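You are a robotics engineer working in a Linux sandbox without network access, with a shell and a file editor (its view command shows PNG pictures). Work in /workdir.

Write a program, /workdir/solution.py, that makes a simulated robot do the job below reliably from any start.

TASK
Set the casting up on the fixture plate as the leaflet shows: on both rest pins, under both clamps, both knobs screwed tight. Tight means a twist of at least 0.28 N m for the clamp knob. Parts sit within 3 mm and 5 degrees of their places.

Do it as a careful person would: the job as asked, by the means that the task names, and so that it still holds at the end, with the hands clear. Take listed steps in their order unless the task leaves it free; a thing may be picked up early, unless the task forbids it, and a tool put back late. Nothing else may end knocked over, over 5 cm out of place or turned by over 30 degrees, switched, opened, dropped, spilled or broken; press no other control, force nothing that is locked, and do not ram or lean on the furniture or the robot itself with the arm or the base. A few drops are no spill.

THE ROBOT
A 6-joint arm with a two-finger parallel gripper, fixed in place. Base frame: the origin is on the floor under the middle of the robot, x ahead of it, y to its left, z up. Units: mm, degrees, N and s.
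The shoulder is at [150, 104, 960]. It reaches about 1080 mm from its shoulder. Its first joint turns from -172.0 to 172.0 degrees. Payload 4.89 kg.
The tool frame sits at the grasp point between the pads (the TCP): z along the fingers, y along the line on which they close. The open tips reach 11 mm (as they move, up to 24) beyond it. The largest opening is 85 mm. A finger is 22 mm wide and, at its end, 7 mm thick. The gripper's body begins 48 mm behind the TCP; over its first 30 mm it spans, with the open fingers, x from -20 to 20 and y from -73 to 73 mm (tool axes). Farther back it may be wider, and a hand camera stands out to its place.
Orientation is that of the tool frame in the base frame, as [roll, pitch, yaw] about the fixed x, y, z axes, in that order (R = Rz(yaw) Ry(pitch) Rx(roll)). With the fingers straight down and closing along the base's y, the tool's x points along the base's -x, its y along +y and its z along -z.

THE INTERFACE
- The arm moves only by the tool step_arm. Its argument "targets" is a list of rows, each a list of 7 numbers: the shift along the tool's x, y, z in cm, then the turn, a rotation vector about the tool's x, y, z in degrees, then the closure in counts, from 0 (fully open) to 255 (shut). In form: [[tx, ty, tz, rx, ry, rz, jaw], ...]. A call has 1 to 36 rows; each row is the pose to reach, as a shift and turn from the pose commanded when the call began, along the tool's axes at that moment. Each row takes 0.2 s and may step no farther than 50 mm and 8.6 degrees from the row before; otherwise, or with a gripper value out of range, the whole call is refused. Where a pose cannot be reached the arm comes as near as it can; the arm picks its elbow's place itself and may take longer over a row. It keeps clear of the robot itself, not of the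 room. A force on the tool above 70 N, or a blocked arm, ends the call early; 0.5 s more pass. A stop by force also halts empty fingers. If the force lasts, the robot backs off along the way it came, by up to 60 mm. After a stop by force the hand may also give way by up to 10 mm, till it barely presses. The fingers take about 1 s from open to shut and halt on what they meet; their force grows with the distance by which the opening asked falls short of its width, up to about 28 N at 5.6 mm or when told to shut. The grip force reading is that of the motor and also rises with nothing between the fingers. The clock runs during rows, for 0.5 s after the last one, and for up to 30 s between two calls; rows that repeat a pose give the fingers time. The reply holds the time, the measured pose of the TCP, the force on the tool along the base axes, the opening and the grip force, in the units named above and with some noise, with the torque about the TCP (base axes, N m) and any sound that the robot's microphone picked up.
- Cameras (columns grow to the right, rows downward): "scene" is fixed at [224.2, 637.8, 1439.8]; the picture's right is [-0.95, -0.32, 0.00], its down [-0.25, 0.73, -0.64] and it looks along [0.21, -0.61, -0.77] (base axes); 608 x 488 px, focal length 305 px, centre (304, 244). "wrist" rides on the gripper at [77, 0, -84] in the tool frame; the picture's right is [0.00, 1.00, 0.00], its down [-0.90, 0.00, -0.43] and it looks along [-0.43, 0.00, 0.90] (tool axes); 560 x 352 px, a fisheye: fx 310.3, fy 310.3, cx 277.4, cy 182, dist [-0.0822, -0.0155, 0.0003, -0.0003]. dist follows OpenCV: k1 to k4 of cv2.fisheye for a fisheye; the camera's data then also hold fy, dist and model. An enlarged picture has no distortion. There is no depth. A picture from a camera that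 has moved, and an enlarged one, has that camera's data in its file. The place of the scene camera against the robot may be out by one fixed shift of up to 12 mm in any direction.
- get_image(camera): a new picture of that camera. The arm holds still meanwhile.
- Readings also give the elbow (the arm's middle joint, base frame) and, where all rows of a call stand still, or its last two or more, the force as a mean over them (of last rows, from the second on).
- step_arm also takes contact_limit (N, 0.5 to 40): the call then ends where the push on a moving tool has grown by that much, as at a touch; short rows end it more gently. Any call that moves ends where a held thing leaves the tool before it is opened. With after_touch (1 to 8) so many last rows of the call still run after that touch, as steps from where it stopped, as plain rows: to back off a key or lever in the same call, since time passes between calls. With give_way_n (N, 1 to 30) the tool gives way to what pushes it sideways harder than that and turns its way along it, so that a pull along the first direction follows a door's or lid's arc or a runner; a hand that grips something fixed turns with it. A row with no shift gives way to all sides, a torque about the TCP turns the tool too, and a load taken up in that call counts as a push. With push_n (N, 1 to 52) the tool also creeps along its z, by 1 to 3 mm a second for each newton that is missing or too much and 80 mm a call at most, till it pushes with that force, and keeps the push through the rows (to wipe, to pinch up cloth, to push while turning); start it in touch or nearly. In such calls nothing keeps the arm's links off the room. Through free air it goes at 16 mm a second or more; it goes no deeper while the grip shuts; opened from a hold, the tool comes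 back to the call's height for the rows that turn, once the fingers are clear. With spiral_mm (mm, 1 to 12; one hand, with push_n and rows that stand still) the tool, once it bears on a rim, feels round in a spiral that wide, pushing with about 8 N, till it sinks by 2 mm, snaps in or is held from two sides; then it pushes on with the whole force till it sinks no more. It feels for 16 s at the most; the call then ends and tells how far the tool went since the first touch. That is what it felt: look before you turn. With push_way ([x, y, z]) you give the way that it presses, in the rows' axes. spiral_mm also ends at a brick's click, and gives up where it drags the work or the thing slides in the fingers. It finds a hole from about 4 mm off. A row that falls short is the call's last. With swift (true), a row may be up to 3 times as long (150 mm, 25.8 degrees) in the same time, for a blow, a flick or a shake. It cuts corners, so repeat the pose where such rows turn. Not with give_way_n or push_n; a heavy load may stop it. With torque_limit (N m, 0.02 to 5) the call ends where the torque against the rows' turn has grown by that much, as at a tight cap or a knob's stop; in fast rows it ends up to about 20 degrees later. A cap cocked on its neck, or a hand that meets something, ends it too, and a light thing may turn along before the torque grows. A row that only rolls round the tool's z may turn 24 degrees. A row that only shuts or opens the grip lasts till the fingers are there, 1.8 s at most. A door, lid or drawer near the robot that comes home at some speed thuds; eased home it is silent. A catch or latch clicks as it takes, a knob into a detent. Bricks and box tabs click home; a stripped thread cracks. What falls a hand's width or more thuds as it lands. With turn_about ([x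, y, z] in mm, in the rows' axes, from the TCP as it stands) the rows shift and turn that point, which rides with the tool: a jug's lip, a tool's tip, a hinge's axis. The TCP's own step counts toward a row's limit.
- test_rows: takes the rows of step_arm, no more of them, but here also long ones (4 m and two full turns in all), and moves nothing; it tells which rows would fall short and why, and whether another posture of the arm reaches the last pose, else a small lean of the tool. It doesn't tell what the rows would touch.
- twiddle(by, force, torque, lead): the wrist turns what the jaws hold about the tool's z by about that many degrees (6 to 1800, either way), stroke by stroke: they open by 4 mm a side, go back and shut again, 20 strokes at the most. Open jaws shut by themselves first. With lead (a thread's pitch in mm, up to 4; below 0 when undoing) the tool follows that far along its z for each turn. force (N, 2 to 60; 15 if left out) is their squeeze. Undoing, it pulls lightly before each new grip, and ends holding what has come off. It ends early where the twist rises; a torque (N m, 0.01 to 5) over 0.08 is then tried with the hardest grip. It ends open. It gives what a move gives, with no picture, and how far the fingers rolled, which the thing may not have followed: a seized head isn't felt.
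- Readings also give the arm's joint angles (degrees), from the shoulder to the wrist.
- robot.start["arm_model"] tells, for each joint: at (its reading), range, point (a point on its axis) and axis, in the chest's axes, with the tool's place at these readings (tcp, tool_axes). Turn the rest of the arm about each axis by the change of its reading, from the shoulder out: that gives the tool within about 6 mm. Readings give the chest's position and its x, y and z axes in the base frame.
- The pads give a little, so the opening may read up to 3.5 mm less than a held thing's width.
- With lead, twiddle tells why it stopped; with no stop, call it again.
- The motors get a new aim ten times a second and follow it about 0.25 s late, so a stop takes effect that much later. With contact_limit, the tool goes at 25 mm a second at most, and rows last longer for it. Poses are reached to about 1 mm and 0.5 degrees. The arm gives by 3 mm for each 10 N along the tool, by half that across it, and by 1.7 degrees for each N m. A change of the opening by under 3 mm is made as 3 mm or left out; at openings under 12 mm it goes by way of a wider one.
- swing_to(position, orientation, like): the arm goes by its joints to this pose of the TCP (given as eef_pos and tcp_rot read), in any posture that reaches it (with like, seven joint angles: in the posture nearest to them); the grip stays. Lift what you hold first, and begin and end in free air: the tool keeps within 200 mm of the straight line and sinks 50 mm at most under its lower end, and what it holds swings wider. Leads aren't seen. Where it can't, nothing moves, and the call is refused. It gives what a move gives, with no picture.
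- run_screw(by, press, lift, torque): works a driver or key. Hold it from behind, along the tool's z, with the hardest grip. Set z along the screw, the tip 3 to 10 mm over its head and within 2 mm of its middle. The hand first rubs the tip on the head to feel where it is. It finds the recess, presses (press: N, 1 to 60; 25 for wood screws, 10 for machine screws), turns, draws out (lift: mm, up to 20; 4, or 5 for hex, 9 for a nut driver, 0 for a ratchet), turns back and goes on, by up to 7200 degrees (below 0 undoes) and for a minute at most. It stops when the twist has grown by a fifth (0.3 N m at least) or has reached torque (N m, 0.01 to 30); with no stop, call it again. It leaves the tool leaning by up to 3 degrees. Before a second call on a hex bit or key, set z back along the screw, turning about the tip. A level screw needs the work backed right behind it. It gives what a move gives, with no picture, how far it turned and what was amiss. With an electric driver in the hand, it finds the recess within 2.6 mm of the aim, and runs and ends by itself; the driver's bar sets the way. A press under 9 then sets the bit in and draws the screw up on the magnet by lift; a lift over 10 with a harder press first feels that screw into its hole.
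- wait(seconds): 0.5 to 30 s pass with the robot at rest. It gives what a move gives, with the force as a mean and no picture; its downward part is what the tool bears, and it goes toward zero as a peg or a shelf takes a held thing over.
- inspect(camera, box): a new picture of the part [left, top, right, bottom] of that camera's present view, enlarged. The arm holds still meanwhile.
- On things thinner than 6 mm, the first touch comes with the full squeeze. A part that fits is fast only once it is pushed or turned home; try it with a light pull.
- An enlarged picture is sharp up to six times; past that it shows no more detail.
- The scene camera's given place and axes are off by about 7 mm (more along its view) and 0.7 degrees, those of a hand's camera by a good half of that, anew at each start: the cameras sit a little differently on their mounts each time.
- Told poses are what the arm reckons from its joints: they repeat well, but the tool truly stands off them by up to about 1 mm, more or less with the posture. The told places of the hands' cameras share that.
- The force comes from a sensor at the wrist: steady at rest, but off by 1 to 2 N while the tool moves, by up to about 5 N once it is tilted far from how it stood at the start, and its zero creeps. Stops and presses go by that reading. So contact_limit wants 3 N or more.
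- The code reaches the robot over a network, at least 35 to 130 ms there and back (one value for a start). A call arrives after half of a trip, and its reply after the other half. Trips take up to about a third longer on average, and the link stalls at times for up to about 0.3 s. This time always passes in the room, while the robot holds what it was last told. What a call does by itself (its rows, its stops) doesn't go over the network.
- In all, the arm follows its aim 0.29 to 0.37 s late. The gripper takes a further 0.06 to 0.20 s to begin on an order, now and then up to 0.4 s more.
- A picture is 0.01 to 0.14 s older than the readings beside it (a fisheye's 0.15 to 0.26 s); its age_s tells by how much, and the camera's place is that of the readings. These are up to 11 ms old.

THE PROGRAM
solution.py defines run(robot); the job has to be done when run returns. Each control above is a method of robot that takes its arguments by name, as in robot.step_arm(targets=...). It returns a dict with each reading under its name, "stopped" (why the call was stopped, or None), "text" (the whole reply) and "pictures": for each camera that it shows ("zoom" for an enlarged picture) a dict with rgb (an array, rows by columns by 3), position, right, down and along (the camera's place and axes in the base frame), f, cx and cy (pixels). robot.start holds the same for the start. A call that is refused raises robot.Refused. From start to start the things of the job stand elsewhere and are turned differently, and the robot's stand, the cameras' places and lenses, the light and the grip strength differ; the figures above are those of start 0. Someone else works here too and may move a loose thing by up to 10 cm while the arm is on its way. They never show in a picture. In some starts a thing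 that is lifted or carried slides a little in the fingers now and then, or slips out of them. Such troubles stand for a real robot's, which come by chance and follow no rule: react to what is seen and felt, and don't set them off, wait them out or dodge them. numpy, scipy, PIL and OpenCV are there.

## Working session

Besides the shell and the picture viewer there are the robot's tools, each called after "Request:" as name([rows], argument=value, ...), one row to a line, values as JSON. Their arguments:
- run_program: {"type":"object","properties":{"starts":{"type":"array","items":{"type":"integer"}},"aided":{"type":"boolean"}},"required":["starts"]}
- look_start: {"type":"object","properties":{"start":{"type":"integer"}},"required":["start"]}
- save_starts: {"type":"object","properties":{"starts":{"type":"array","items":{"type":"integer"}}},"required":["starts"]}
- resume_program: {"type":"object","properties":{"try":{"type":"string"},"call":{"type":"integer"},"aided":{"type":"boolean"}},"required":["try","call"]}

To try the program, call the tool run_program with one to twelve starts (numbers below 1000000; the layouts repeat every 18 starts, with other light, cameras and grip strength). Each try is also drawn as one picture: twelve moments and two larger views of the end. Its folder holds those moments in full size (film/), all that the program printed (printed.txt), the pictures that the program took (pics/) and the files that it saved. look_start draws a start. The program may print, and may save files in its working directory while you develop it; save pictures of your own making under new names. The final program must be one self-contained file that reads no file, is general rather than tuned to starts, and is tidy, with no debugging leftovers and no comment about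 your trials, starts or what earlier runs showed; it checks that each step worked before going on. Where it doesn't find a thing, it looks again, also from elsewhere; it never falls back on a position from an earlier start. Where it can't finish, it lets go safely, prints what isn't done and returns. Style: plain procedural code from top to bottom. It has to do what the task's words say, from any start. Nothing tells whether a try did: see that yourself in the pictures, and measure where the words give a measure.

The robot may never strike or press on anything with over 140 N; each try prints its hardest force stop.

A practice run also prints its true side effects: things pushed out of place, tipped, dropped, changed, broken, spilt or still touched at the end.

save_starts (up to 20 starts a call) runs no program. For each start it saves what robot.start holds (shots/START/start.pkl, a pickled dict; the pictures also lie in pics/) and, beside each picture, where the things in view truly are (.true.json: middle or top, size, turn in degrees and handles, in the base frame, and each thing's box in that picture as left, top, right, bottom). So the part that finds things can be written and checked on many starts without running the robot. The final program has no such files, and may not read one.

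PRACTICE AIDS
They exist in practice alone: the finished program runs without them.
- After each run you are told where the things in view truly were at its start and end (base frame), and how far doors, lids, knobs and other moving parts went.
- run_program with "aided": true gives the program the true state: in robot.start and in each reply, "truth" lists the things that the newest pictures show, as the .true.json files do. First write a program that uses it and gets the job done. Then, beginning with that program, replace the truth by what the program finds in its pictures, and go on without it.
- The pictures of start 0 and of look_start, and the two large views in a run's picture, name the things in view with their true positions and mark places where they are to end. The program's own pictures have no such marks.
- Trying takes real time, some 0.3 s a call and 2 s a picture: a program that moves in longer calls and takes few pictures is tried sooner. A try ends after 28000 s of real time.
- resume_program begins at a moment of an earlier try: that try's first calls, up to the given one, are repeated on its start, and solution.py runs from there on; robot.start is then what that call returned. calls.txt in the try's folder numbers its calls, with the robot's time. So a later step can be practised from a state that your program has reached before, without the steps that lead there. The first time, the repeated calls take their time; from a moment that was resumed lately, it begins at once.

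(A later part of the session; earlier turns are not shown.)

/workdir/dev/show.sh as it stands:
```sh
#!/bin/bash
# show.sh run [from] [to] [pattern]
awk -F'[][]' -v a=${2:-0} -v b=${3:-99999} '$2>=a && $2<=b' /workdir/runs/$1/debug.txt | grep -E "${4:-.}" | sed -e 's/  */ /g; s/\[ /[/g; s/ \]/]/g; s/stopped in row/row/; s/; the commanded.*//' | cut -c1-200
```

```bash
cd /workdir; cat src/70_grip.py src/80_job.py
```

```text
# ------------------------------------------------------------ planning grips

ALL_ROUND = range(0, 360, 15)

# Where the pads may take a part: a drawback, the point between them, how far the tips
# reach past it, the width there, and the turns of the hand about the part's axis.
HOLDS = {
    "pin": [(0, (0, 0, 17.5), 3, 24, ALL_ROUND)],
    "knob": [(0, (0, 0, 20), 9, 36, range(0, 360, 60)), (30, (0, 0, 20), 3, 36, range(0, 360, 60)),
             (60, (0, 0, 20), -1.5, 36, range(0, 360, 60)), (90, (0, 0, 20), 5, 40, range(30, 360, 60))],
    "casting": [(0, (0, 0, 9), 7, 42, (0, 180)), (40, (0, 0, 23), 5, 37, ALL_ROUND),
                (70, (0, 0, 24), 2, 37, ALL_ROUND)],
    "clamp": [(abs(x + 8), (x, 0, 31), 7, 26, (0, 180)) for x in (-8, -18, 2, -28)]
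             + [(50, (-31, 0, 24), 5, 26, (0, 180)), (60, (-11, 0, 31), 1, 26, (0, 180)),
                (70, (-33, 0, 14), 5, 26, (0, 180)), (90, (-3.5, 0, 31), 6, 70, (90, 270)),
                (110, (-3.5, 0, 31), 1, 70, (90, 270)), (180, (-33, 0, 11), 6, 11, (90, 270))],
}

# The ways a part can rest on the bench, the handiest first: its tilt, and the sides that it tilts to.
RESTS = {"pin": [(0, [0]), (63, ALL_ROUND), (127, ALL_ROUND)],
         "knob": [(0, [0]), (57, range(30, 360, 60)), (90, range(0, 360, 30)), (180, [0])],
         "casting": [(0, [0]), (90, [0, 90, 180, 270]), (180, [0])],
         "clamp": [(23, [0]), (5, [0]), (90, [90, 180, 270]), (180, [0])]}
SPINS_IN_PLACE = {"pin": range(0, 360, 30), "knob": range(0, 360, 30), "casting": (0, 180), "clamp": (0,)}
APPROACH = 45
STEEPEST_LEAN = 60
FIRST_TURN = 200
ROOMS_WANTED = (3.9, 2.4, 1.2)


@lru_cache(maxsize=None)
def grips(kind):
    """Each way to hold a part, with the tool's pose in the part's frame."""
    return [{"drawback": drawback + 5 * abs(aside), "width": width,
             "tool": (shift(point) @ turn(0, 0, spin) @ turn(0, pitch, 0)
                      @ shift(aside, 0, depth - tip_reach(width)))}
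            for drawback, point, depth, width, spins in HOLDS[kind]
            for spin in spins for pitch in np.arange(0, 360, 11.25) for aside in (0, -3, 3, -6, 6)]


def lean_of(tool):
    return angle(tool[:3, 2], -UP)


def room_for_hand(tool, width, own, others, plays):
    """The room that the hand has at a grip and on its way there, and the opening that gives most."""
    back = -APPROACH * tool[:3, 2]
    best = -1, WIDE_OPEN
    if (reachable(tool) and reachable(shift(back) @ tool) and reachable(shift(30 * UP) @ tool)
            and gap(solid(finger_shape(width), tool), others, 0.8) >= 0.8
            and gap(solid(HAND_BODY, tool, back) + arm_solid(tool), others, 10) >= 10):
        for play in plays:
            opening = min(width + 2 * play, WIDE_OPEN)
            fingers = finger_shape(opening)
            if play > best[0] and gap(solid(fingers, tool), others, 0.8) >= 0.8:
                room = min(gap(solid(fingers, tool @ shift(0, 0, -3), back), others, play),
                           gap(solid(fingers, tool, back), own, play) + 0.3)
                best = max(best, (room, opening))
    return best


def grips_from_above(kind, pose):
    """The grips that come from above, with more drawback the more they lean or resemble a failed one."""
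    found = []
    for grip in grips(kind):
        tool = pose @ grip["tool"]
        if lean_of(tool) < STEEPEST_LEAN and reachable(tool):
            failures = sum(norm(difference(tool, failed)) < 35 for failed in state["failed grips"])
            found.append(dict(grip, drawback=grip["drawback"] + lean_of(tool) ** 2 / 40 + 100 * failures
                              + abs(posture(tool)[6]) / 15))
    return found


def first_with_room(thing, taken, choices, useful=lambda goal: True):
    """Of choices (drawback, grip, poses to bring the part to), the best for which the hand has room.

    taken is the part's pose once the fingers have shut on it.
    """
    kind, others, rooms = thing["kind"], obstacles(thing), {}

    def room(pose, grip):
        tool, lying = pose @ grip["tool"], thing["pose"] if pose is taken else pose
        key = tool.round(2).tobytes(), grip["width"]
        if key not in rooms:
            plays = (6, 4, 2.5) if np.allclose(lying, pose) else (12, 17, 22)
            rooms[key] = room_for_hand(tool, grip["width"], solid(SHAPES[kind], lying), others, plays)
        return rooms[key]

    for wanted in ROOMS_WANTED:
        for _, grip, goals in sorted(choices, key=lambda choice: choice[0]):
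            for goal in goals if room(taken, grip)[0] >= wanted else ():
                if room(goal, grip)[0] >= wanted and useful(goal):
                    debug("plan", kind, "drawback", round(_), "width", grip["width"], "leans", round(lean_of(thing["pose"] @ grip["tool"])), round(lean_of(goal @ grip["tool"])), "rooms", np.array(room(taken, grip)), np.array(room(goal, grip)), "to", placed(inv(plate_pose()), goal[:3, 3]).round(), round(angle(goal[:3, 2], UP)))  # DEBUG
                    return {"thing": thing, "grip": grip, "taken": taken, "goal": goal,
                            "opening before": room(taken, grip)[1], "opening after": room(goal, grip)[1]}
    return None


def plan_fitting(thing, place):
    """A plan to bring a part to its place with one grip, or None."""
    kind, choices = thing["kind"], []
    goals = [plate_pose() @ place @ turn(0, 0, spin) for spin in SPINS_IN_PLACE[kind]]
    best_roll, leeway, steepest = {"knob": (-FIRST_TURN / 2, 55, 1), "pin": (0, 170, 1)}.get(kind, (0, 170, 35))
    for grip in grips_from_above(kind, thing["pose"]):
        lean = lean_of(goals[0] @ grip["tool"])
        for goal in goals if lean < steepest else ():
            off = abs(posture(goal @ grip["tool"])[6] - best_roll)
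            if off < leeway:
                choices.append((grip["drawback"] + lean + off / 15, grip, [goal]))
    return first_with_room(thing, thing["pose"], choices)


def free_spots(thing):
    """Bare spots on the bench within easy reach, the best first."""
    others = surroundings(thing)
    spots = placed(plate_pose(), level_grid(360, 220, 30).reshape(-1, 3) - PLATE_THICKNESS * UP)
    rated = [(gap(solid(SHAPES["pin"][:1], shift(spot)), others, 90)
              - abs(placed(inv(plate_pose()), spot)) @ [0.03, 0.12, 0]
              - max(0, abs(norm((spot - state["shoulder"])[:2]) - 600) - 80) / 3, spot) for spot in spots]
    found = []
    for merit, spot in sorted(rated, key=lambda one: -one[0]):
        if (len(found) < 3 and merit > 20 and all(norm(spot - other) > 80 for other in found)
                and max(bench_share(picture, spot) for picture in state["overview"]) > 0.93):
            found.append(spot)
    return found


def resting_poses(thing, tilt, side, spots):
    """Poses in which a part rests on the bench at the spots, clear of all else."""
    kind, others, poses = thing["kind"], surroundings(thing), []
    for spot in spots:
        for heading in range(0, 360, 30):
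            pose = turn(0, 0, heading) @ turn(0, tilt, 0) @ turn(0, 0, -side)
            pose = shift(spot - [*middle_of(kind, pose)[:2], lowest_point(kind, pose)]) @ pose
            if gap(solid(SHAPES[kind], pose), others) >= 25:
                poses.append(pose)
    return poses


def plan_setting_down(thing, rests, skew=0, useful=lambda goal: True):
    """A plan to bring a part to a free spot, in the first of the rests that one grip can give; or None.

    With a skew the hand comes askew by that angle, and the shutting fingers swivel the part.
    """
    middle = shift(middle_of(thing["kind"], thing["pose"]))
    taken = middle @ turn(0, 0, skew) @ inv(middle) @ thing["pose"]
    spots, candidates = free_spots(thing), grips_from_above(thing["kind"], taken)
    bench = solid(BENCH, shift(0, 0, state["bench"]))
    for tilt, sides in rests:
        choices = []
        for goals in filter(None, (resting_poses(thing, tilt, side, spots) for side in sides)):
            for grip in candidates:
                tool = goals[0] @ grip["tool"]
                if (abs(tool[2, 1]) < 0.45 and lean_of(tool) < STEEPEST_LEAN
                        and gap(solid(finger_shape(grip["width"]), tool), bench, 1) >= 1):
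                    facing = np.array(goals)[:, :3, :3] @ (grip["tool"][:3, 0] - 2 * grip["tool"][:3, 2])
                    order = np.argsort((facing * unit(np.array(goals)[:, :3, 3] - state["shoulder"]))[:, :2].sum(1))
                    choices.append((grip["drawback"] + lean_of(tool) ** 2 / 40 + 60 * abs(tool[2, 1]),
                                    grip, [goals[index] for index in order]))
        plan = first_with_room(thing, taken, choices, useful)
        if plan:
            return plan
    return None


def handier_rests(thing):
    return [rest for rest in RESTS[thing["kind"]] if rest[0] < angle(thing["pose"][:3, 2], UP) - 25]


def plan_moving(thing, place):
    """A plan to stand a part more upright, or else to lay it where the next grip gets further; or None."""
    verdicts = {}

    def useful(goal):
        if goal.tobytes() not in verdicts and len(verdicts) < 24:
            pose, thing["pose"] = thing["pose"], goal
            verdicts[goal.tobytes()] = (not handier_rests(thing) or plan_fitting(thing, place)
                                        or plan_setting_down(thing, handier_rests(thing)))
            thing["pose"] = pose
        return verdicts.get(goal.tobytes(), True)

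    handier = handier_rests(thing)
    others = [rest for rest in RESTS[thing["kind"]] if rest not in handier]
    return plan_setting_down(thing, handier) or plan_setting_down(thing, others, 0, useful)


def next_plans(kind, place):
    """Attempts at a plan, the best first: to fit a part, to clear its way, or to lay it handier."""
    loose = [thing for thing in parts() if not place_of(thing)]
    wanted = [thing for thing in loose if thing["kind"] == kind]
    if not wanted:
        raise Setback(f"no loose {kind} was found")
    way_in = solid(SHAPES[kind], plate_pose() @ place, 60 * UP)

    def in_the_way(distance):
        return [thing for thing in loose if gap(solid(SHAPES[thing["kind"]], thing["pose"]), way_in) < distance]

    for thing in wanted:
        if all(other is thing for other in in_the_way(6)):
            yield plan_fitting(thing, place)
    neighbours = [thing for thing in loose
                  if thing["kind"] != kind and any(gap_between(thing, other) < 25 for other in wanted)]
    for thing in in_the_way(25) + wanted + neighbours:
        yield plan_moving(thing, place) if thing["kind"] == kind else plan_setting_down(thing, RESTS[thing["kind"]])
    for skew in (15, -15, 28, -28, 40, -40):
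        for thing in wanted:
            yield plan_setting_down(thing, RESTS[kind], skew)


# ---------------------------------------------------------- handling parts

# How high over its place a part first meets the bush, the pins or the stud.
ENTRY = {"pin": 13, "casting": 12, "clamp": 23, "knob": 11}
THREAD_PITCH = 1.25
THREAD_START = 8

# Both knobs go through each stage in turn, so that neither tips the casting. A stage lists the
# twist asked in each of its attempts. The wrist stops at the peaks of a twist, so the stages
# end well over 0.28 N m; the last one asks less each time that the fingers slip round.
TIGHTENING = [(0.12,) * 6, (0.42,) * 4, (0.72, 0.62, 0.52, 0.45)]
UNDOING = (1.5,) * 5


def holding():
    return state["held"] is not None and state["reply"]["grip_width"] > 6


def measure_in_hand(robot):
    """Looks how the held part sits between the fingers, since it may have slid."""
    thing, tool = state["held"], state["tool"]
    kind, pose = thing["kind"], tool @ thing["in hand"]
    if not holding():
        raise Setback(f"the {kind} slipped out of the fingers")
    pictures, others = [picture_of(robot, kind, middle_of(kind, pose))], surroundings()
    tool_axes = np.kron(np.eye(2), tool[:3, :3].T)
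    pads = shift(placed(tool, [0, 0, tip_reach(state["reply"]["grip_width"]) - 7]))
    down = unit(np.cross(tool[:3, 1], np.cross(tool[:3, 1], UP)))
    new, support = fit_outline(kind, pose, pictures, others, np.diag([2, 1, 2, 3, 1, 3]) @ tool_axes, NARROW)
    fits, sliding = [(new, support + 0.04)], np.diag([0.6, 1, 0.3, 3, 0.15, 2]) @ tool_axes
    for swing in sorted(range(-90, 91, 6), key=abs):
        swung = pads @ turn(swing * tool[:3, 1]) @ inv(pads) @ pose
        fits += [fit_outline(kind, shift(slide * down) @ swung, pictures, others, sliding) for slide in (0, 4, 8)]
        if max(support for _, support in fits) > 0.82:
            break
    new, support = max(fits, key=lambda fit: fit[1] - min(
        0.15, abs(tool_axes @ difference(fit[0], pose)) @ [0.02, 0, 0.005, 0, 0.01, 0]))
    keep("hand", pics=pictures, thing=dict(thing, pose=new), old=pose); debug("in hand", kind, tool_axes @ difference(new, pose), round(fits[0][1], 2), round(support, 2), versus_truth(dict(thing, pose=pose)), versus_truth(dict(thing, pose=new)))  # DEBUG
    if support > 0.58:
        thing["in hand"] = inv(tool) @ new
    return support > 0.58


def tool_for(goal, height):
    """The tool pose that holds the part at a height over a goal."""
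    return shift(height * UP) @ goal @ inv(state["held"]["in hand"])


def height_over(goal):
    return (state["tool"] @ state["held"]["in hand"] - goal)[2, 3]


def pick_up(robot, plan):
    thing, grip = plan["thing"], plan["grip"]
    kind, pose = thing["kind"], thing["pose"]
    tool = plan["taken"] @ grip["tool"]
    state["failed grips"].append(tool)
    set_fingers(robot, plan["opening before"])
    travel(robot, tool @ shift(0, 0, -APPROACH))
    picture = picture_of(robot, kind, middle_of(kind, pose))
    seen, support = fit_outline(kind, pose, [picture], surroundings(thing), np.diag([0.3, 0.3, 5, 5, 5, 0.1]))
    keep("check", pics=[picture], thing=dict(thing, pose=seen)); debug("check", difference(seen, pose), round(support, 2), versus_truth(thing))  # DEBUG
    if support < 0.5 or norm(middle_of(kind, seen) - middle_of(kind, pose)) > 2:
        raise Setback(f"the {kind} is no longer where it was")
    if move(robot, tool, 4, contact_limit=6) and norm((state["tool"] - tool)[:3, 3]) > 2:
        raise Setback(f"the fingers met something on their way to the {kind}")
    short = (inv(state["tool"]) @ tool)[:3, 3] * [1, 0, 1]
    set_fingers(robot, SHUT)
    debug("shut", state["reply"]["grip_width"], short)  # DEBUG
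    if abs(state["reply"]["grip_width"] - grip["width"] + 0.5) > 3.2:
        raise Setback(f"the fingers didn't close on the {kind}")
    forget(thing)
    state["held"] = {"kind": kind, "in hand": shift(short) @ inv(grip["tool"])}
    stopped = move(robot, shift(30 * UP) @ state["tool"], 5, contact_limit=25)
    if stopped:
        raise Setback(stopped)
    state["failed grips"].pop()


def carry(robot, goal, height):
    """Brings the held part over a goal, allowing for the way it now sits in the fingers."""
    measure_in_hand(robot)
    travel(robot, tool_for(goal, height + 18))
    for clearance in (12, 9, 8):
        if not measure_in_hand(robot):
            raise Setback("the part in the hand doesn't look as it should")
        target = tool_for(goal, height + clearance)
        settled = norm(difference(target, state["tool"])[[0, 1, 3, 4]]) < 2.5
        if not reachable(target, 5) or lean_of(target) > STEEPEST_LEAN + 5:
            raise Setback("the part has turned too far in the fingers")
        stopped = move(robot, target, 5, contact_limit=10)
        if stopped:
            raise Setback(stopped)
        if settled:
            return


def let_go(robot, opening):
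    """Opens the fingers and draws them back. Returns the part, as it was left."""
    thing = {"kind": state["held"]["kind"], "pose": state["tool"] @ state["held"]["in hand"]}
    set_fingers(robot, opening)
    state["held"] = None
    state["things"].append(thing)
    stopped = move(robot, state["tool"] @ shift(0, 0, -APPROACH), 5, contact_limit=15)
    if stopped:
        raise Setback(stopped)
    return thing


def set_down(robot, plan):
    """Moves a part to a free spot, and looks how it has come to rest."""
    pick_up(robot, plan)
    carry(robot, plan["goal"], 0)
    move(robot, tool_for(plan["goal"], -1.2), 2, contact_limit=4)
    debug("down", height_over(plan["goal"]).round(2), state["reply"]["contact_force"], (state["reply"]["stopped"] or "")[:30])  # DEBUG
    thing = let_go(robot, plan["opening after"])
    set_fingers(robot, WIDE_OPEN)
    travel(robot, shift(40 * UP) @ state["tool"])
    forget(thing)
    examine(robot, (thing["kind"],), middle_of(thing["kind"], thing["pose"]))


def insert(robot, goal):
    """Lowers the held part into its place; where it lands on a rim, it feels for the way in."""
    kind = state["held"]["kind"]
    home = THREAD_START if kind == "knob" else 0
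    for _ in range(3):
        carry(robot, goal, ENTRY[kind])
        move(robot, tool_for(goal, home - 1.5), 2.5, contact_limit=7)
        debug("in", difference(state["tool"] @ state["held"]["in hand"], goal), state["reply"]["contact_force"], (state["reply"]["stopped"] or "")[:30])  # DEBUG
        if holding() and height_over(goal) > max(ENTRY[kind] - 5, home + 1.5):
            down = (-state["tool"][2, :3]).tolist()
            follow(robot, [state["tool"]] * 3, push_n=9, push_way=down, spiral_mm=3.5)
            found = (state["tool"] @ state["held"]["in hand"] - goal)[:3, 3]
            move(robot, shift(found) @ tool_for(goal, 0), 2, contact_limit=7)
            debug("spiral", difference(state["tool"] @ state["held"]["in hand"], goal), state["reply"]["contact_force"], (state["reply"]["stopped"] or "")[:70])  # DEBUG
        if holding() and home + 1.5 < height_over(goal) < ENTRY[kind] - 2:
            move(robot, shift((home - 1 - height_over(goal)) * UP) @ state["tool"], 2, contact_limit=18)
            debug("push", difference(state["tool"] @ state["held"]["in hand"], goal), state["reply"]["contact_force"], (state["reply"]["stopped"] or "")[:30])  # DEBUG
        if not holding():
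            raise Setback(f"the {kind} slipped out of the fingers")
        if height_over(goal) < home + (1.7 if kind == "knob" else 3):
            return
        move(robot, shift((ENTRY[kind] + 15 - height_over(goal)) * UP) @ state["tool"], 5, contact_limit=25)
    raise Setback(f"the {kind} didn't go in")


def start_thread(robot, goal):
    """Gives the held knob its first turn about the stud, with a light push."""
    on_stud = shift(goal[:3, 3])
    poses = [on_stud @ turn(0, 0, -degrees) @ inv(on_stud) @ state["tool"] for degrees in range(8, FIRST_TURN + 1, 8)]
    follow(robot, poses, push_n=4)
    debug("first turn", difference(state["tool"] @ state["held"]["in hand"], goal), state["reply"]["contact_force"], state["reply"]["torque"], state["reply"]["stopped"])  # DEBUG


def fit_part(robot, kind, place):
    """Brings a loose part to its place; first it moves what is in the way, or stands the part up."""
    for _ in range(7):
        plan = next(filter(None, next_plans(kind, place)), None)
        if not plan:
            raise Setback(f"the hand can't get at the {kind}")
        if place_of({"kind": kind, "pose": plan["goal"]}):
            break
        set_down(robot, plan)
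    else:
        raise Setback(f"no grip brings the {kind} to its place")
    pick_up(robot, plan)
    insert(robot, plan["goal"])
    if kind == "knob":
        start_thread(robot, plan["goal"])
    if not check_seat(robot, let_go(robot, plan["opening after"])):
        raise Setback(f"the {kind} doesn't sit in its place")


def turn_knob(robot, knob, place, way, torques):
    """Turns a knob that is on its stud, down (way 1) or up (-1), till something ends it; returns what."""
    height = max(0, misplacement(knob, place)[1])
    position = placed(plate_pose() @ place, [0, 0, height + 10 + tip_reach(36)])
    on_flats = frame(unit(knob["pose"][:3, 0] * [1, 1, 0]), -UP, position)
    tool = min((on_flats @ turn(0, 0, spin) for spin in range(0, 360, 60)), key=lambda pose: abs(posture(pose)[6]))
    set_fingers(robot, 52)
    travel(robot, tool @ shift(0, 0, -APPROACH))
    for torque in torques:
        degrees = min(900, 200 + 360 * height / THREAD_PITCH) if way > 0 else -900
        stopped = move(robot, tool, 4, contact_limit=8) or note(
            robot.twiddle(by=degrees, force=20, torque=torque, lead=THREAD_PITCH * way))["stopped"]
        debug("twiddle", torque, state["reply"].get("fingers rolled"), difference(state["tool"], tool), stopped)  # DEBUG
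        sunk = min(height, state["reply"].get("fingers rolled", 0) / 360 * THREAD_PITCH)
        height -= sunk
        knob["pose"] = shift(-sunk * UP) @ knob["pose"]
        tool = tool_pose(tool[:3, 3] - sunk * UP, -UP, posture(state["tool"])[6])
        if stopped:
            return stopped
    return "the knob turns without end"


def tighten(robot, knob, place):
    """Screws a knob down by one more stage, and looks that it bears on the clamp."""
    stage = knob.get("stages done", 0)
    ending = turn_knob(robot, knob, place, 1, TIGHTENING[stage])
    move(robot, state["tool"] @ shift(0, 0, -APPROACH), 5, contact_limit=15)
    if "rose to the torque" not in ending or not check_seat(robot, knob):
        raise Setback(f"the knob didn't screw down: {ending}")
    if misplacement(knob, place)[1] > 2.2:
        take_off(robot, knob, place)
        raise Setback("the knob jammed high on its stud")
    knob["stages done"] = stage + 1


def take_off(robot, knob, place):
    """Unscrews a knob; it is in the hand afterwards."""
    knob["stages done"] = 0
    turn_knob(robot, knob, place, -1, UNDOING)
    if state["reply"]["grip_width"] < 42:
        forget(knob)
        state.update(opening=SHUT, held={"kind": "knob", "in hand": inv(state["tool"]) @ knob["pose"]})


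# ----------------------------------------------------------------- the job

def undone():
    """What is still to be done, in words."""
    things = [(name, kind, occupant(name)) for name, kind, _ in PLACES]
    return ([f"the {name} isn't in its place" for name, _, thing in things if not thing]
            + [f"the {name} isn't tight" for name, kind, thing in things
               if kind == "knob" and thing and thing.get("stages done", 0) < len(TIGHTENING)])


def do_job(robot):
    if not state["calibrated"]:
        state["things"] = [{"kind": "plate", "pose": find_plate(robot)}]
        state["bench"] = plate_pose()[2, 3] - PLATE_THICKNESS
        calibrate(robot, state["things"][0])
        state["calibrated"] = True
    survey(robot)
    for number, (name, _, place) in enumerate(PLACES[-2:]):
        if occupant(name) and not (occupant("casting") and occupant(PLACES[number - 4][0])):
            take_off(robot, occupant(name), place)
            raise Setback(f"a part under the {name} is out of its place")
    for name, kind, place in PLACES:
        if not occupant(name):
            fit_part(robot, kind, place)
    for stage in range(len(TIGHTENING)):
        for name, _, place in PLACES[-2:]:
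            if occupant(name).get("stages done", 0) == stage:
                tighten(robot, occupant(name), place)
    if not all([check_seat(robot, thing) for thing in parts("casting", "clamp")]):
        raise Setback("a part has shifted")


def free_hand(robot):
    """Lowers what the hand still holds till it rests, lets go, and lifts the hand clear."""
    if holding():
        move(robot, shift(25 * UP) @ state["tool"], 5, contact_limit=20)
        for spot in free_spots(None):
            target = shift(spot + 110 * UP - state["tool"][:3, 3]) @ state["tool"]
            if reachable(target):
                with suppress(Setback):
                    travel(robot, target)
                    break
        move(robot, shift((state["bench"] - state["tool"][2, 3]) * UP) @ state["tool"], 3, contact_limit=4)
    state["held"] = None
    if state["opening"] == SHUT:
        set_fingers(robot, min(WIDE_OPEN, state["reply"]["grip_width"] + 10))
    if gap(moving_solid(state["tool"]), obstacles(), 60) < 60:
        move(robot, state["tool"] @ shift(0, 0, -APPROACH), 5, contact_limit=20)


def worth_another_go():
    """False after very many setbacks, or when the same one keeps coming with nothing gained."""
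    setbacks = state["setbacks"]
    return len(setbacks) < 24 and setbacks[-5:].count(setbacks[-1]) < 5


def run(robot):
    start = robot.start
    state.update({"shoulder": np.add(start["chest position"], start["arm_model"]["point"][0]),
                  "bench": USUAL_BENCH_HEIGHT, "mount": np.eye(4), "calibrated": False, "things": [],
                  "held": None, "opening": WIDE_OPEN, "failed grips": [], "setbacks": [],
                  "dice": np.random.default_rng(0)})
    note(start)
    state["lens"] = picture_from(start, "wrist", True)
    while not state["setbacks"] or worth_another_go():
        try:
            do_job(robot)
            break
        except (Setback, robot.Refused) as setback:
            print("Setback:", setback)
            debug("SETBACK", setback)  # DEBUG
            state["setbacks"].append((str(setback), len(undone())))
            with suppress(robot.Refused):
                free_hand(robot)
    print("Not done: " + "; ".join(undone()) if undone() else "The casting is clamped and both knobs are tight.")
```

```bash
cd /workdir; cat src/30_camera.py src/60_look.py; cat dev/dbg.py dev/m_drop.py
```

```text
# ----------------------------------------------------------------- cameras

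def picture_from(reply, name, on_hand):
    picture = dict(reply["pictures"][name], on_hand=on_hand)
    axes = np.array([picture["right"], picture["down"], picture["along"]]).T
    picture["told"] = shift(picture["position"])
    picture["told"][:3, :3] = Rotation.from_matrix(axes).as_matrix()
    picture["smooth"] = cv2.GaussianBlur(np.asarray(picture["rgb"], np.float32), (0, 0), 1.0)
    picture["fingers"] = fingers_now(state["tool"]) if on_hand else []
    return picture


def camera_pose(picture):
    return picture["told"] @ state["mount"] if picture["on_hand"] else picture["told"]


def project(picture, points):
    """The pixels at which points appear."""
    local = placed(inv(camera_pose(picture)), points)
    if picture.get("model") == "fisheye":
        aside = np.maximum(norm(local[..., :2], axis=-1), 1e-9)
        off_axis = np.minimum(np.arctan2(aside, local[..., 2]), 1.45)
        scale = off_axis * np.polyval([*picture["dist"][::-1], 1], off_axis ** 2) / aside
    else:
        scale = 1 / np.maximum(local[..., 2], 1)
    focal = [picture["f"], picture.get("fy", picture["f"])]
    return local[..., :2] * scale[..., None] * focal + [picture["cx"] - 0.5, picture["cy"] - 0.5]


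def rays(picture, pixels):
    """The directions in which pixels look."""
    flat = (np.asarray(pixels) + 0.5 - [picture["cx"], picture["cy"]]) / picture["f"]
    if picture.get("model") == "fisheye":
        angles = np.linspace(0, 1.45, 300)
        bent = angles * np.polyval([*picture["dist"][::-1], 1], angles ** 2)
        flat = unit(flat) * np.tan(np.interp(norm(flat, axis=-1, keepdims=True), bent, angles))
    return unit(np.insert(flat, 2, 1, axis=-1)) @ camera_pose(picture)[:3, :3].T


def on_level(picture, pixels, height):
    """The points at a height that pixels show."""
    eye, ways = camera_pose(picture)[:3, 3], rays(picture, pixels)
    return eye + ways * (height - eye[2]) / np.minimum(ways[..., 2:], -0.01)


def in_frame(picture, pixels, border=0):
    size = np.array(picture["smooth"].shape[1::-1])
    return np.all((pixels >= border) & (pixels <= size - 1 - border), axis=-1)


def sample(image, pixels):
    return cv2.remap(image, pixels.astype(np.float32), None, cv2.INTER_CUBIC, borderMode=cv2.BORDER_REPLICATE)


def disc(size):
    return cv2.getStructuringElement(cv2.MORPH_ELLIPSE, (size, size))


def wide_picture(robot):
    state["lens"] = picture_from(robot.get_image(camera="wrist"), "wrist", True)
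    return state["lens"]


def close_picture(robot, point, radius):
    """An enlarged picture of the space round a point."""
    lens = dict(state["lens"], told=state["tool"] @ CAMERA)
    size = np.array(lens["smooth"].shape[1::-1])
    half = np.clip(lens["f"] * radius / norm(point - lens["told"][:3, 3]), 47, size[1] / 2)
    middle = np.clip(project(lens, point), half, size - half)
    box = np.r_[middle - half, middle + half].round().astype(int).tolist()
    return picture_from(robot.inspect(camera="wrist", box=box), "zoom", True)


def viewpoint(point, distance, roll, tilt):
    """The tool pose whose camera looks at the point. At roll 0 the camera is on the robot's side."""
    inward = unit((state["shoulder"] - point) * [1, 1, 0])
    tool = frame(inward, -UP, point) @ turn(0, 0, roll) @ turn(0, tilt, 0)
    return tool @ shift(-placed(CAMERA, [0, 0, distance]))


def outline_mask(picture, pieces, scale=1.0):
    """The pixels that pieces cover, in the picture shrunk by scale."""
    mask = np.zeros([round(side * scale) for side in picture["smooth"].shape[:2]], np.uint8)
    for piece in pieces:
        pixels = (np.clip(project(picture, piece["corners"]), -1e4, 1e4) + 0.5) * scale - 0.5
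        cv2.fillConvexPoly(mask, cv2.convexHull((pixels * 16).astype(np.int32)), 1, shift=4)
    return mask


# ------------------------------------------------------- looking for things

# The steps of the leaflet, in their order: a name, the kind of part, and its pose on the plate.
PLACES = [("first rest pin", "pin", shift(-BUSH_X, 0, -13)),
          ("second rest pin", "pin", shift(BUSH_X, 0, -13)),
          ("casting", "casting", shift(0, 0, 9)),
          ("first clamp", "clamp", shift(-STUD_X, 0, 0)),
          ("second clamp", "clamp", shift(STUD_X, 0, 0) @ turn(0, 0, 180)),
          ("first knob", "knob", shift(-STUD_X, 0, 37)),
          ("second knob", "knob", shift(STUD_X, 0, 37))]
FLAT_ON_BENCH = np.diag([0.05, 0.05, 100, 100, 100, 0.05])

# Rounds of wide pictures: the hand's roll, and the points looked at, in the plate's frame.
SURVEY_ROUNDS = [(0, [(-230, 50), (0, -20), (230, 50)]),
                 (0, [(330, 220), (260, -130), (0, 90), (-260, -130), (-330, 220)]),
                 (70, [(-420, 20), (-120, 60), (0, -220), (120, 60), (420, 20)]),
                 (-70, [(200, 120), (0, 0), (-200, 120)])]


def plate_pose():
    return state["things"][0]["pose"]


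def parts(*kinds):
    return [thing for thing in state["things"] if thing["kind"] in (kinds or PART_SIDES)]


def forget(*things):
    state["things"] = [other for other in state["things"] if not any(other is thing for thing in things)]


def gap_between(thing, other):
    return gap(*(solid(SHAPES[one["kind"]], one["pose"]) for one in (thing, other)))


def misplacement(thing, place):
    """How far a part is off a place: sideways, upward, and in degrees."""
    off = inv(plate_pose() @ place) @ thing["pose"]
    twist = angle(off[:3, 0], np.array([1.0, 0, 0]))
    twist = {"clamp": twist, "casting": min(twist, 180 - twist)}.get(thing["kind"], 0)
    step = middle_of(thing["kind"], off) - middle_of(thing["kind"], np.eye(4))
    return norm(step[:2]), step[2], max(angle(off[:3, 2], UP), twist)


def place_of(thing):
    """The name of the place in which a part sits, or None. A knob may still be high on its stud."""
    for name, kind, place in PLACES:
        aside, above, degrees = misplacement(thing, place)
        highest, steepest = (9.5, 8) if kind == "knob" else (2.2, 4.2)
        if kind == thing["kind"] and aside < 2.2 and -2.2 < above < highest and degrees < steepest:
            return name
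    return None


def occupant(name):
    return next((thing for thing in parts() if place_of(thing) == name), None)


def picture_of(robot, kind, spot):
    return close_picture(robot, spot, 75 if kind == "casting" else 54)


def look_closely(robot, kind, spot, earlier, others):
    """An enlarged picture of a spot, with a free line of sight and from a new direction.

    Once a setback has come twice, the views are varied, in case one of them misled.
    """
    ring = spot + [(x, y, 0) for x in (-12, 0, 12) for y in (-12, 0, 12)]
    near = [piece for piece in others if norm(piece["middle"] - spot) < piece["radius"] + 100]
    old_eyes = [camera_pose(picture)[:3, 3] for picture in earlier]
    variety = 80 * (len(state["setbacks"]) > len(set(state["setbacks"])))

    def drawback(view):
        eye = (view @ CAMERA)[:3, 3]
        hidden = sum(np.mean(ray_entry(piece, eye, ring, 0) < 1) for piece in near)
        sameness = sum(max(0, 45 - angle(eye - spot, old - spot)) for old in old_eyes)
        return (300 * hidden + 10 * sameness + 4 * max(0, angle(eye - spot, UP) - 30) + norm(eye - spot)
                + 0.5 * norm(difference(view, state["tool"])[3:]) + state["dice"].uniform(0, variety))

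    views = [viewpoint(spot, distance, roll, tilt) for distance in (230, 280, 360)
             for roll in range(-150, 151, 30) for tilt in (-35, -20, -5, 10, 25)]
    everything = obstacles()
    for view in sorted(filter(reachable, views), key=drawback):
        if gap(moving_solid(view), everything) >= 30 and view[2, 3] > state["bench"] + 100:
            travel(robot, view)
            return picture_of(robot, kind, spot)
    return None


def examine(robot, kinds, spot):
    """Looks at a spot from several sides, and notes the part that is there."""
    pictures, others = [], surroundings()
    for _ in range(3):
        pictures.append(look_closely(robot, kinds[0], spot, pictures, others))
        if pictures[-1] is None:
            return
        thing = recognise(kinds, spot, pictures[-2:], others) if len(pictures) > 1 else None
        if len(pictures) > 1: keep("examine", pics=pictures[-2:], spot=spot, kinds=kinds, thing=thing); debug("examine", kinds[0], placed(inv(plate_pose()), spot).round(), thing and (thing["kind"], versus_truth(thing), thing["support"]))  # DEBUG
        if thing:
            state["things"].append(thing)
            return


def check_seat(robot, thing):
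    """Measures a fitted part from two sides. It is forgotten if it doesn't sit in its place."""
    kind, pictures, others = thing["kind"], [], surroundings(thing)
    set_fingers(robot, WIDE_OPEN)
    for _ in range(2):
        pictures += filter(None, [look_closely(robot, kind, middle_of(kind, thing["pose"]), pictures, others)])
    fits = [fit_outline(kind, thing["pose"] @ turn(0, 0, spin), pictures, others, 0.3 * np.eye(6), searches)
            for spin in ((0, 15, 30, 45) if kind == "knob" else (0,)) for searches in (NARROW, BROAD)]
    thing["pose"], support = max(fits, key=lambda fit: fit[1])
    keep("seated", pics=pictures, thing=thing); debug("seat", kind, place_of(thing), round(support, 2), np.array(min((misplacement(thing, p) for _, k, p in PLACES if k == kind))), versus_truth(thing), yaws() if kind in ("knob", "clamp") else "", round(np.degrees(np.arctan2(*thing["pose"][1::-1, 0])) % 60))  # DEBUG
    seated = support > 0.6 and place_of(thing) is not None
    if not seated:
        forget(thing)
    return seated


def unhidden(picture, points, pieces, margin):
    """Whether the line of sight through each point misses all the pieces."""
    eye = camera_pose(picture)[:3, 3]
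    return np.all([np.isinf(ray_entry(piece, eye, points, margin)) for piece in pieces], axis=0)


def find_furniture(pictures, afresh):
    """Notes the leaflet and the two pale racks, as far as the pictures show them. The racks are fixed."""
    bench, grid = plate_pose() @ shift(0, 0, -PLATE_THICKNESS), level_grid(480, 360, 4)
    for kind, height, half_x, half_y in (("leaflet", 0, 210, 30), ("rack", 15, 55, 18), ("bar", 25, 55, 11)):
        if parts(kind) and not (afresh and kind == "leaflet"):
            continue
        points, known = placed(bench, grid + height * UP).reshape(-1, 3), surroundings(*parts(kind))
        pale, weight = 0, 1e-3
        for picture in pictures:
            pixels, steepness = project(picture, points), unit(camera_pose(picture)[:3, 3] - points)[:, 2]
            seen = in_frame(picture, pixels) & unhidden(picture, points, known + picture["fingers"], 3)
            trust = (seen * steepness ** 4).reshape(grid.shape[:2])
            pale += trust * (2 * sample(tint(picture, "pale"), pixels.reshape(*trust.shape, 2)) - 1)
            weight += trust
        matches, middle = [], half_y if kind == "leaflet" else 0
        for heading in range(-45, 46, 3) if kind == "leaflet" else range(0, 180, 6):
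            x, y, _ = np.moveaxis(placed(turn(0, 0, -heading), level_grid(half_x + 40, half_x + 40, 4)), -1, 0)
            outside = np.maximum(abs(x) - half_x, abs(y - middle) - half_y)
            border = (abs(outside - 10) < 7) & (y < (middle or np.inf))
            scores = zone_share(pale / weight, outside < 0) - zone_share(pale / weight, border)
            matches.append((scores.max(), heading, scores.argmax()))
        score, heading, cell = max(matches)
        if score > 0.9:
            pose = bench @ shift(grid.reshape(-1, 3)[cell]) @ turn(0, 0, heading)
            pose, _ = fit_outline(kind, pose, pictures, known, FLAT_ON_BENCH, (8, 5, 3, 2))
            forget(*parts(kind))
            state["things"].append({"kind": kind, "pose": pose})
        debug(kind, round(float(score), 2), score > 0.9 and difference(inv(plate_pose()) @ pose, np.eye(4))[[0, 1, 5]])  # DEBUG


def bench_share(picture, spot):
    """How much of the ground round a spot shows as wood or known things; the unseen counts half."""
    ring = np.array([placed(turn(0, 0, way), [radius, 0, 0]) for way in range(0, 360, 10) for radius in (45, 70)])
    ring += [*spot[:2], state["bench"]]
    pixels = project(picture, ring)
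    seen = in_frame(picture, pixels) & unhidden(picture, ring, picture["fingers"], 3)
    wood = sample(tint(picture, "wood"), pixels[None])[0] > 0.5
    return np.where(seen, wood | ~unhidden(picture, ring, surroundings(), 3), 0.5).mean()


def strange_spots(picture, colour):
    """Spots at which the picture shows a colour that nothing known explains, each with a doubt."""
    eye, (slab, *known) = camera_pose(picture)[:3, 3], surroundings()
    pixels = np.argwhere(tint(picture, colour) > 0.5)[:, ::-1]
    points = on_level(picture, pixels, state["bench"])
    ground = eye[2] + (state["bench"] - eye[2]) * np.minimum(ray_entry(slab, eye, points, 0), 1)
    known = [piece for piece in known if colour == "black" or piece["colour"] in (colour, "printed")]
    strange = unhidden(picture, points, known + picture["fingers"], 3)
    if colour == "black":
        strange &= abs(ground - slab["middle"][2]) > PLATE_THICKNESS / 2 - 0.1
    pixels, ground = pixels[strange], ground[strange]
    mask = np.zeros(picture["smooth"].shape[:2], np.uint8)
    mask[pixels[:, 1], pixels[:, 0]] = 1
    mask = cv2.morphologyEx(mask, cv2.MORPH_CLOSE, disc(35 if colour == "red" else 3))
    labels = cv2.connectedComponents(mask)[1][pixels[:, 1], pixels[:, 0]]
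    depths = cv2.distanceTransform(mask, cv2.DIST_L2, 3)[pixels[:, 1], pixels[:, 0]]
    spots = []
    for own in (labels == label for label in np.unique(labels)):
        base = ground[own].mean()
        for height in (17, 48) if base > state["bench"] + 10 else (17,):
            for doubt, pixel in ((height, pixels[own].mean(0)), (height + 60, pixels[own][depths[own].argmax()])):
                spot = on_level(picture, pixel, base + height)
                size, slant = norm(spot - eye) / picture["f"], angle(eye - spot, UP)
                if (220 < own.sum() * size ** 2 < 6000 and depths[own].max() * size > 5 and slant < 55
                        and in_frame(picture, pixel, 14) and bench_share(picture, spot) > 0.6):
                    spots.append((doubt + slant + 30 * (not in_frame(picture, pixels[own], 1).all()), spot))
    return spots


def lacking(*kinds):
    return any(len(parts(kind)) < sum(kind == wanted for _, wanted, _ in PLACES) for kind in kinds)


def find_parts(robot, pictures, colour, kinds):
    """Examines the spots of a colour in the pictures, the clearest first, while parts of it are lacking."""
    tried = []
    while lacking(*kinds) and len(tried) < 8:
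        spots = [(doubt, spot) for picture in pictures for doubt, spot in strange_spots(picture, colour)
                 if all(norm(spot - other) > 15 for other in tried)]
        if not spots:
            return
        tried.append(min(spots, key=lambda one: one[0])[1])
        examine(robot, kinds, tried[-1])


def survey(robot):
    """Finds out afresh where everything on the bench is."""
    set_fingers(robot, WIDE_OPEN)
    for number, (roll, points) in enumerate(SURVEY_ROUNDS):
        pictures = []
        for x, y in points:
            point = placed(plate_pose(), [x, y, -PLATE_THICKNESS])
            views = [viewpoint(point, 450, roll, tilt) for tilt in range(10, -30, -5)]
            for view in [view for view in views if reachable(view) and gap(moving_solid(view), obstacles()) >= 30][:1]:
                travel(robot, view)
                pictures.append(wide_picture(robot))
        keep("wide", pics=pictures)  # DEBUG
        if number == 0:
            grid = placed(plate_pose(), level_grid(350, 160, 10) - PLATE_THICKNESS * UP)
            seen = [(picture, project(picture, grid)) for picture in pictures]
            state["wood"] = np.median(np.concatenate([sample(chroma(picture)[0], pixels)[in_frame(picture, pixels)]
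                                                      for picture, pixels in seen]), axis=0)
            forget(*[thing for thing in parts() if not place_of(thing)])
            state["overview"] = pictures
        find_furniture(pictures, number == 0)
        for thing in parts("casting", "clamp", "knob") if number == 0 else ():
            check_seat(robot, thing)
        find_parts(robot, pictures, "red", ("casting",))
        find_parts(robot, pictures, "blue", ("clamp",))
        for thing in parts("pin") if number == 0 else ():
            if parts("casting") and gap_between(thing, parts("casting")[0]) > 25:
                check_seat(robot, thing)
        find_parts(robot, pictures, "black", ("pin", "knob"))
        if not lacking(*PART_SIDES):
            return


import pickle as _pk
np.set_printoptions(precision=2, suppress=True, linewidth=200)
LOG = []
def debug(*a):
    print("[%.0f]" % state["reply"].get("time", 0), *a, file=open("debug.txt", "a"))
def keep(tag, **k):
    def strip(v):
        if isinstance(v, dict): return {a: strip(b) for a, b in v.items() if a not in ("smooth", "tints")}
        if isinstance(v, (list, tuple)): return [strip(b) for b in v]
        return v.copy() if isinstance(v, np.ndarray) else v
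    with open("log.pkl", "ab") as f:
        _pk.dump(dict(strip(k), tag=tag, state=strip({a: b for a, b in state.items() if a != "lens"})), f)
_KIND={'bearing casting':'casting','rest pin':'pin','heel clamp':'clamp','clamp knob':'knob','leaflet':'leaflet'}
_MID={'casting':[0,0,15],'pin':[0,0,17],'clamp':[-3.5,0,18.5],'knob':[0,0,13.5],'leaflet':[0,96.5,133]}
_picture_from = picture_from
def picture_from(reply, name, on_hand):
    state["truth"] = reply.get("truth", [])
    return _picture_from(reply, name, on_hand)
def versus_truth(thing):
    ts = [t for t in state.get("truth", []) if _KIND.get(t["name"]) == thing["kind"]]
    tilt = round(float(angle(thing["pose"][:3, 2], UP)), 1)
    if not ts: return "tilt %s" % tilt
    c = placed(thing["pose"], _MID[thing["kind"]])
    t = min(ts, key=lambda t: norm(c - t["centre"]))
    return "err %s tilt %s/%s" % (c - t["centre"], tilt, t["tilt"])
def yaws():
    P = plate_pose(); y0 = np.degrees(np.arctan2(P[1, 0], P[0, 0]))
    ts = sorted((t for t in state.get("truth", []) if "cl" in t["name"]), key=lambda t: (t["name"], placed(inv(P), t["centre"])[0]))
    return [round(float((t["yaw"] - y0 + 90) % 180 - 90), 1) if "heel" in t["name"] else int(t["yaw"]) for t in ts]
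_note = note
_USUAL = {'stopped', 'text', 'time', 'eef_pos', 'tcp_rot', 'contact_force', 'mean force', 'torque', 'grip_width', 'finger_force', 'joint angles', 'elbow', "joints allow a turn about the tool's z of", 'chest position', 'chest axes', 'truth', 'pictures', 'fingers rolled', 'strokes', 'arm_model'}
def note(reply):
    _note(reply)
    odd = {k: v for k, v in reply.items() if k not in _USUAL and not k.startswith("row")}
    if odd: debug("MISCH odd", str(odd)[:200])
    return reply
import time as _time
_T0 = _time.time()
_gap = gap
def gap(*a):
    if _time.time() - _T0 > 4200: raise RuntimeError("dev time guard")
    return _gap(*a)
_travel = travel
_dropped = {}
def tighten(robot, knob, place): knob["stages done"] = 3
def travel(robot, target):
    held = state["held"]
    if held:
        rng = state.setdefault("rng", np.random.default_rng(int(abs(plate_pose()[0, 3]) * 1000)))
        n = sum(bool(place_of(t)) for t in parts())
        if n not in _dropped:
            _dropped[n] = 1
            global follow
            real = follow
            def cut(robot, poses, **k):
                return real(robot, poses[:max(1, int(rng.uniform(0, 1) * (len(poses) - 2)))], **k)
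            follow = cut
            try: _travel(robot, target)
            finally: follow = real
            debug("MISCH drop", held["kind"], placed(inv(plate_pose()), (state["tool"] @ held["in hand"])[:3, 3]).round())
            set_fingers(robot, min(85, state["reply"]["grip_width"] + 8))
            set_fingers(robot, SHUT)
            raise Setback("dropped")
    _travel(robot, target)
```

```bash
cd /workdir; ls runs/018_start84; cat runs/018_start84/printed.txt | cut -c1-250; dev/show.sh 018_start84 | tail -50; tail -30 runs/018_start84/calls.txt | cut -c1-200
```

```text
calls.txt
debug.txt
film
film.png
log.pkl
pics
printed.txt
solution.py
Setback: the pin is no longer where it was
Setback: dropped
Setback: dropped
Setback: stopped in row 6: the held thing left the tool; the commanded pose is now the measured one
Setback: no loose pin was found
Setback: stopped in row 9: the held thing left the tool; the commanded pose is now the measured one
Setback: stopped in row 6: the held thing left the tool; the commanded pose is now the measured one
Setback: row 1 steps farther than a row can; nothing moved
Setback: row 1 steps farther than a row can; nothing moved
Setback: row 1 steps farther than a row can; nothing moved
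Setback: row 1 steps farther than a row can; nothing moved
Setback: no loose pin was found
Setback: row 1 steps farther than a row can; nothing moved
Setback: row 1 steps farther than a row can; nothing moved
Setback: row 1 steps farther than a row can; nothing moved
Setback: row 1 steps farther than a row can; nothing moved
Setback: row 1 steps farther than a row can; nothing moved
Not done: the second rest pin isn't in its place; the casting isn't in its place; the first clamp isn't in its place; the second clamp isn't in its place; the first knob isn't in its place; the second knob isn't in its place
[1761] MISCH odd {'out of reach, approached as far as the arm can': "row 8 (row 8: the arm would meet the robot's body; short by 13.0 mm and 7.0 degrees)"}
[1761] examine pin [315. -102. -3.] ('pin', 'err [-0.95 0.19 -0.28] tilt 127.3/127', 0.88)
[1776] examine pin [59. 142. -3.] ('knob', 'err [-1.08 0.78 -0.47] tilt 0.3/0', 0.88)
[1793] examine pin [259. 290. -3.] ('knob', 'err [-0.07 0.27 -1.43] tilt 0.5/0', 1.0)
[1793] plan pin drawback 60 width 24 leans 37 27 rooms [5.57 36.] [6 36] to [359. -166. -15.] 63
[1807] MISCH odd {'out of reach, approached as far as the arm can': "row 2 (row 2: the arm would meet the robot's body; short by 15.0 mm and 8.0 degrees)"}
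[1807] check [-0.27 -0.09 -0.01 0. 0. 0.29] 0.9 err [-0.95 0.19 -0.28] tilt 127.3/127
[1808] MISCH odd {'out of reach, approached as far as the arm can': "row 1 (row 1: the arm would meet the robot's body; short by 4.0 mm and 2.0 degrees)"}
[1808] SETBACK row 1 steps farther than a row can; nothing moved
[1808] MISCH odd {'out of reach, approached as far as the arm can': "row 1 (row 1: the arm would meet the robot's body; short by 5.0 mm and 0.0 degrees)"}
[1820] leaflet 1.67 [-36.43 220.09 -4.42]
[1832] examine casting [-160. -96. -3.] ('casting', 'err [-1.4 -0.19 -0.38] tilt 1.0/0', 0.84)
[1851] examine clamp [73. -151. -3.] ('clamp', 'err [-0.37 0.02 -0.4] tilt 23.6/23', 0.93)
[1864] examine clamp [300. -36. -3.] ('clamp', 'err [-1.16 0.35 -0.64] tilt 23.5/23', 0.91)
[1888] seat pin first rest pin 0.95 [0.36 0.17 0.27] err [-0.02 0.11 -1.18] tilt 0.3/0 39
[1897] examine pin [315. -102. -3.] ('pin', 'err [-1.04 0.39 -0.47] tilt 127.7/127', 0.96)
[1912] examine pin [59. 143. -3.] ('knob', 'err [-1.23 0.65 -1.05] tilt 1.8/0', 0.89)
[1923] examine pin [259. 290. -3.] ('knob', 'err [-0.45 0.05 -1.15] tilt 0.3/0', 0.95)
[1923] plan pin drawback 159 width 24 leans 27 38 rooms [6 36] [6 36] to [-47. -219. -15.] 63
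[1934] MISCH odd {'out of reach, approached as far as the arm can': "row 11 (row 11: the arm would meet the robot's body; short by 19.0 mm and 3.0 degrees)"}
[1934] check [0.11 -0.19 -0.02 0.01 0.01 -0.24] 0.91 err [-1.04 0.39 -0.47] tilt 127.7/127
[1935] MISCH odd {'out of reach, approached as far as the arm can': "row 2 (row 2: the arm would meet the robot's body; short by 6.0 mm and 1.0 degrees)"}
[1935] SETBACK row 1 steps farther than a row can; nothing moved
[1936] MISCH odd {'out of reach, approached as far as the arm can': "row 1 (row 1: the arm would meet the robot's body; short by 5.0 mm and 0.0 degrees)"}
[1948] leaflet 1.66 [-36.51 219.9 -4.43]
[1955] examine casting [-160. -96. -3.] ('casting', 'err [-1.39 -0.19 0.66] tilt 1.8/0', 0.99)
[1968] examine clamp [73. -151. -3.] ('clamp', 'err [-0.36 0.5 -0.56] tilt 22.9/23', 0.95)
[1982] examine clamp [300. -36. -3.] ('clamp', 'err [-0.43 0.62 -0.64] tilt 22.7/23', 0.95)
[1998] seat pin first rest pin 0.96 [0.27 0.29 0.2] err [-0.04 0.2 -1.05] tilt 0.2/0 39
[2019] examine pin [315. -102. -3.] ('pin', 'err [-0.83 0.43 -0.62] tilt 127.9/127', 0.9)
[2030] examine pin [59. 142. -3.] ('knob', 'err [-0.99 0.57 -0.81] tilt 0.4/0', 0.99)
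[2041] examine pin [259. 290. -3.] ('knob', 'err [-0.35 0.24 -1.06] tilt 0.7/0', 0.88)
[2041] plan pin drawback 162 width 24 leans 38 27 rooms [4.63 36.] [6 36] to [359. -166. -15.] 63
[2053] MISCH odd {'out of reach, approached as far as the arm can': "row 17 (row 17: the arm would meet the robot's body; short by 10.0 mm and 3.0 degrees)"}
[2053] SETBACK row 1 steps farther than a row can; nothing moved
[2054] MISCH odd {'out of reach, approached as far as the arm can': "row 1 (row 1: the arm would meet the robot's body; short by 4.0 mm and 0.0 degrees)"}
[2068] leaflet 1.66 [-36.53 220.02 -4.41]
[2079] examine casting [-160. -97. -3.] ('casting', 'err [-1.14 -0.6 0.04] tilt 0.7/0', 0.97)
[2093] examine clamp [73. -151. -3.] ('clamp', 'err [-0.13 -0.06 -0.08] tilt 23.4/23', 0.91)
[2107] examine clamp [300. -36. -3.] ('clamp', 'err [-0.71 0.41 -0.29] tilt 23.4/23', 0.89)
[2118] seat pin first rest pin 0.91 [0.46 -0.27 0.16] err [-0.2 0.04 -1.62] tilt 0.2/0 39
[2130] examine pin [314. -101. -3.] ('pin', 'err [-0.72 0.4 -0.96] tilt 127.0/127', 0.96)
[2146] examine pin [59. 142. -3.] ('knob', 'err [-1.3 0.54 -0.83] tilt 1.8/0', 0.88)
[2160] examine pin [259. 290. -3.] ('knob', 'err [-0.54 0.44 -0.56] tilt 1.0/0', 0.95)
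[2160] plan pin drawback 259 width 24 leans 37 27 rooms [3.95 36.] [6 36] to [359. -166. -15.] 63
[2171] MISCH odd {'out of reach, approached as far as the arm can': "row 7 (row 7: the arm would meet the robot's body; short by 22.0 mm and 1.0 degrees)"}
[2171] check [0.4 -0.01 0.01 -0.02 -0.02 0.27] 0.82 err [-0.72 0.4 -0.96] tilt 127.0/127
[2172] MISCH odd {'out of reach, approached as far as the arm can': "row 2 (row 2: the arm would meet the robot's body; short by 6.0 mm and 0.0 degrees)"}
[2172] SETBACK row 1 steps farther than a row can; nothing moved
[2173] MISCH odd {'out of reach, approached as far as the arm can': "row 1 (row 1: the arm would meet the robot's body; short by 5.0 mm and 0.0 degrees)"}
887 2098.6 s step_arm
888 2098.7 s inspect
889 2103.4 s step_arm
890 2106.7 s step_arm
891 2106.8 s inspect
892 2112.8 s step_arm
893 2112.9 s inspect
894 2117.6 s step_arm
895 2118.5 s step_arm
896 2118.6 s inspect
897 2122.3 s step_arm
898 2122.4 s inspect
899 2127.2 s step_arm
900 2129.7 s step_arm
901 2129.8 s inspect
902 2137.2 s step_arm
903 2137.3 s inspect
904 2142.0 s step_arm
905 2145.5 s step_arm
906 2145.6 s inspect
907 2153.9 s step_arm
908 2154.0 s inspect
909 2158.7 s step_arm
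910 2160.4 s step_arm
911 2160.5 s inspect
912 2168.3 s step_arm
913 2170.6 s step_arm
914 2170.6 s inspect
915 2171.8 s step_arm
916 2172.7 s step_arm
```

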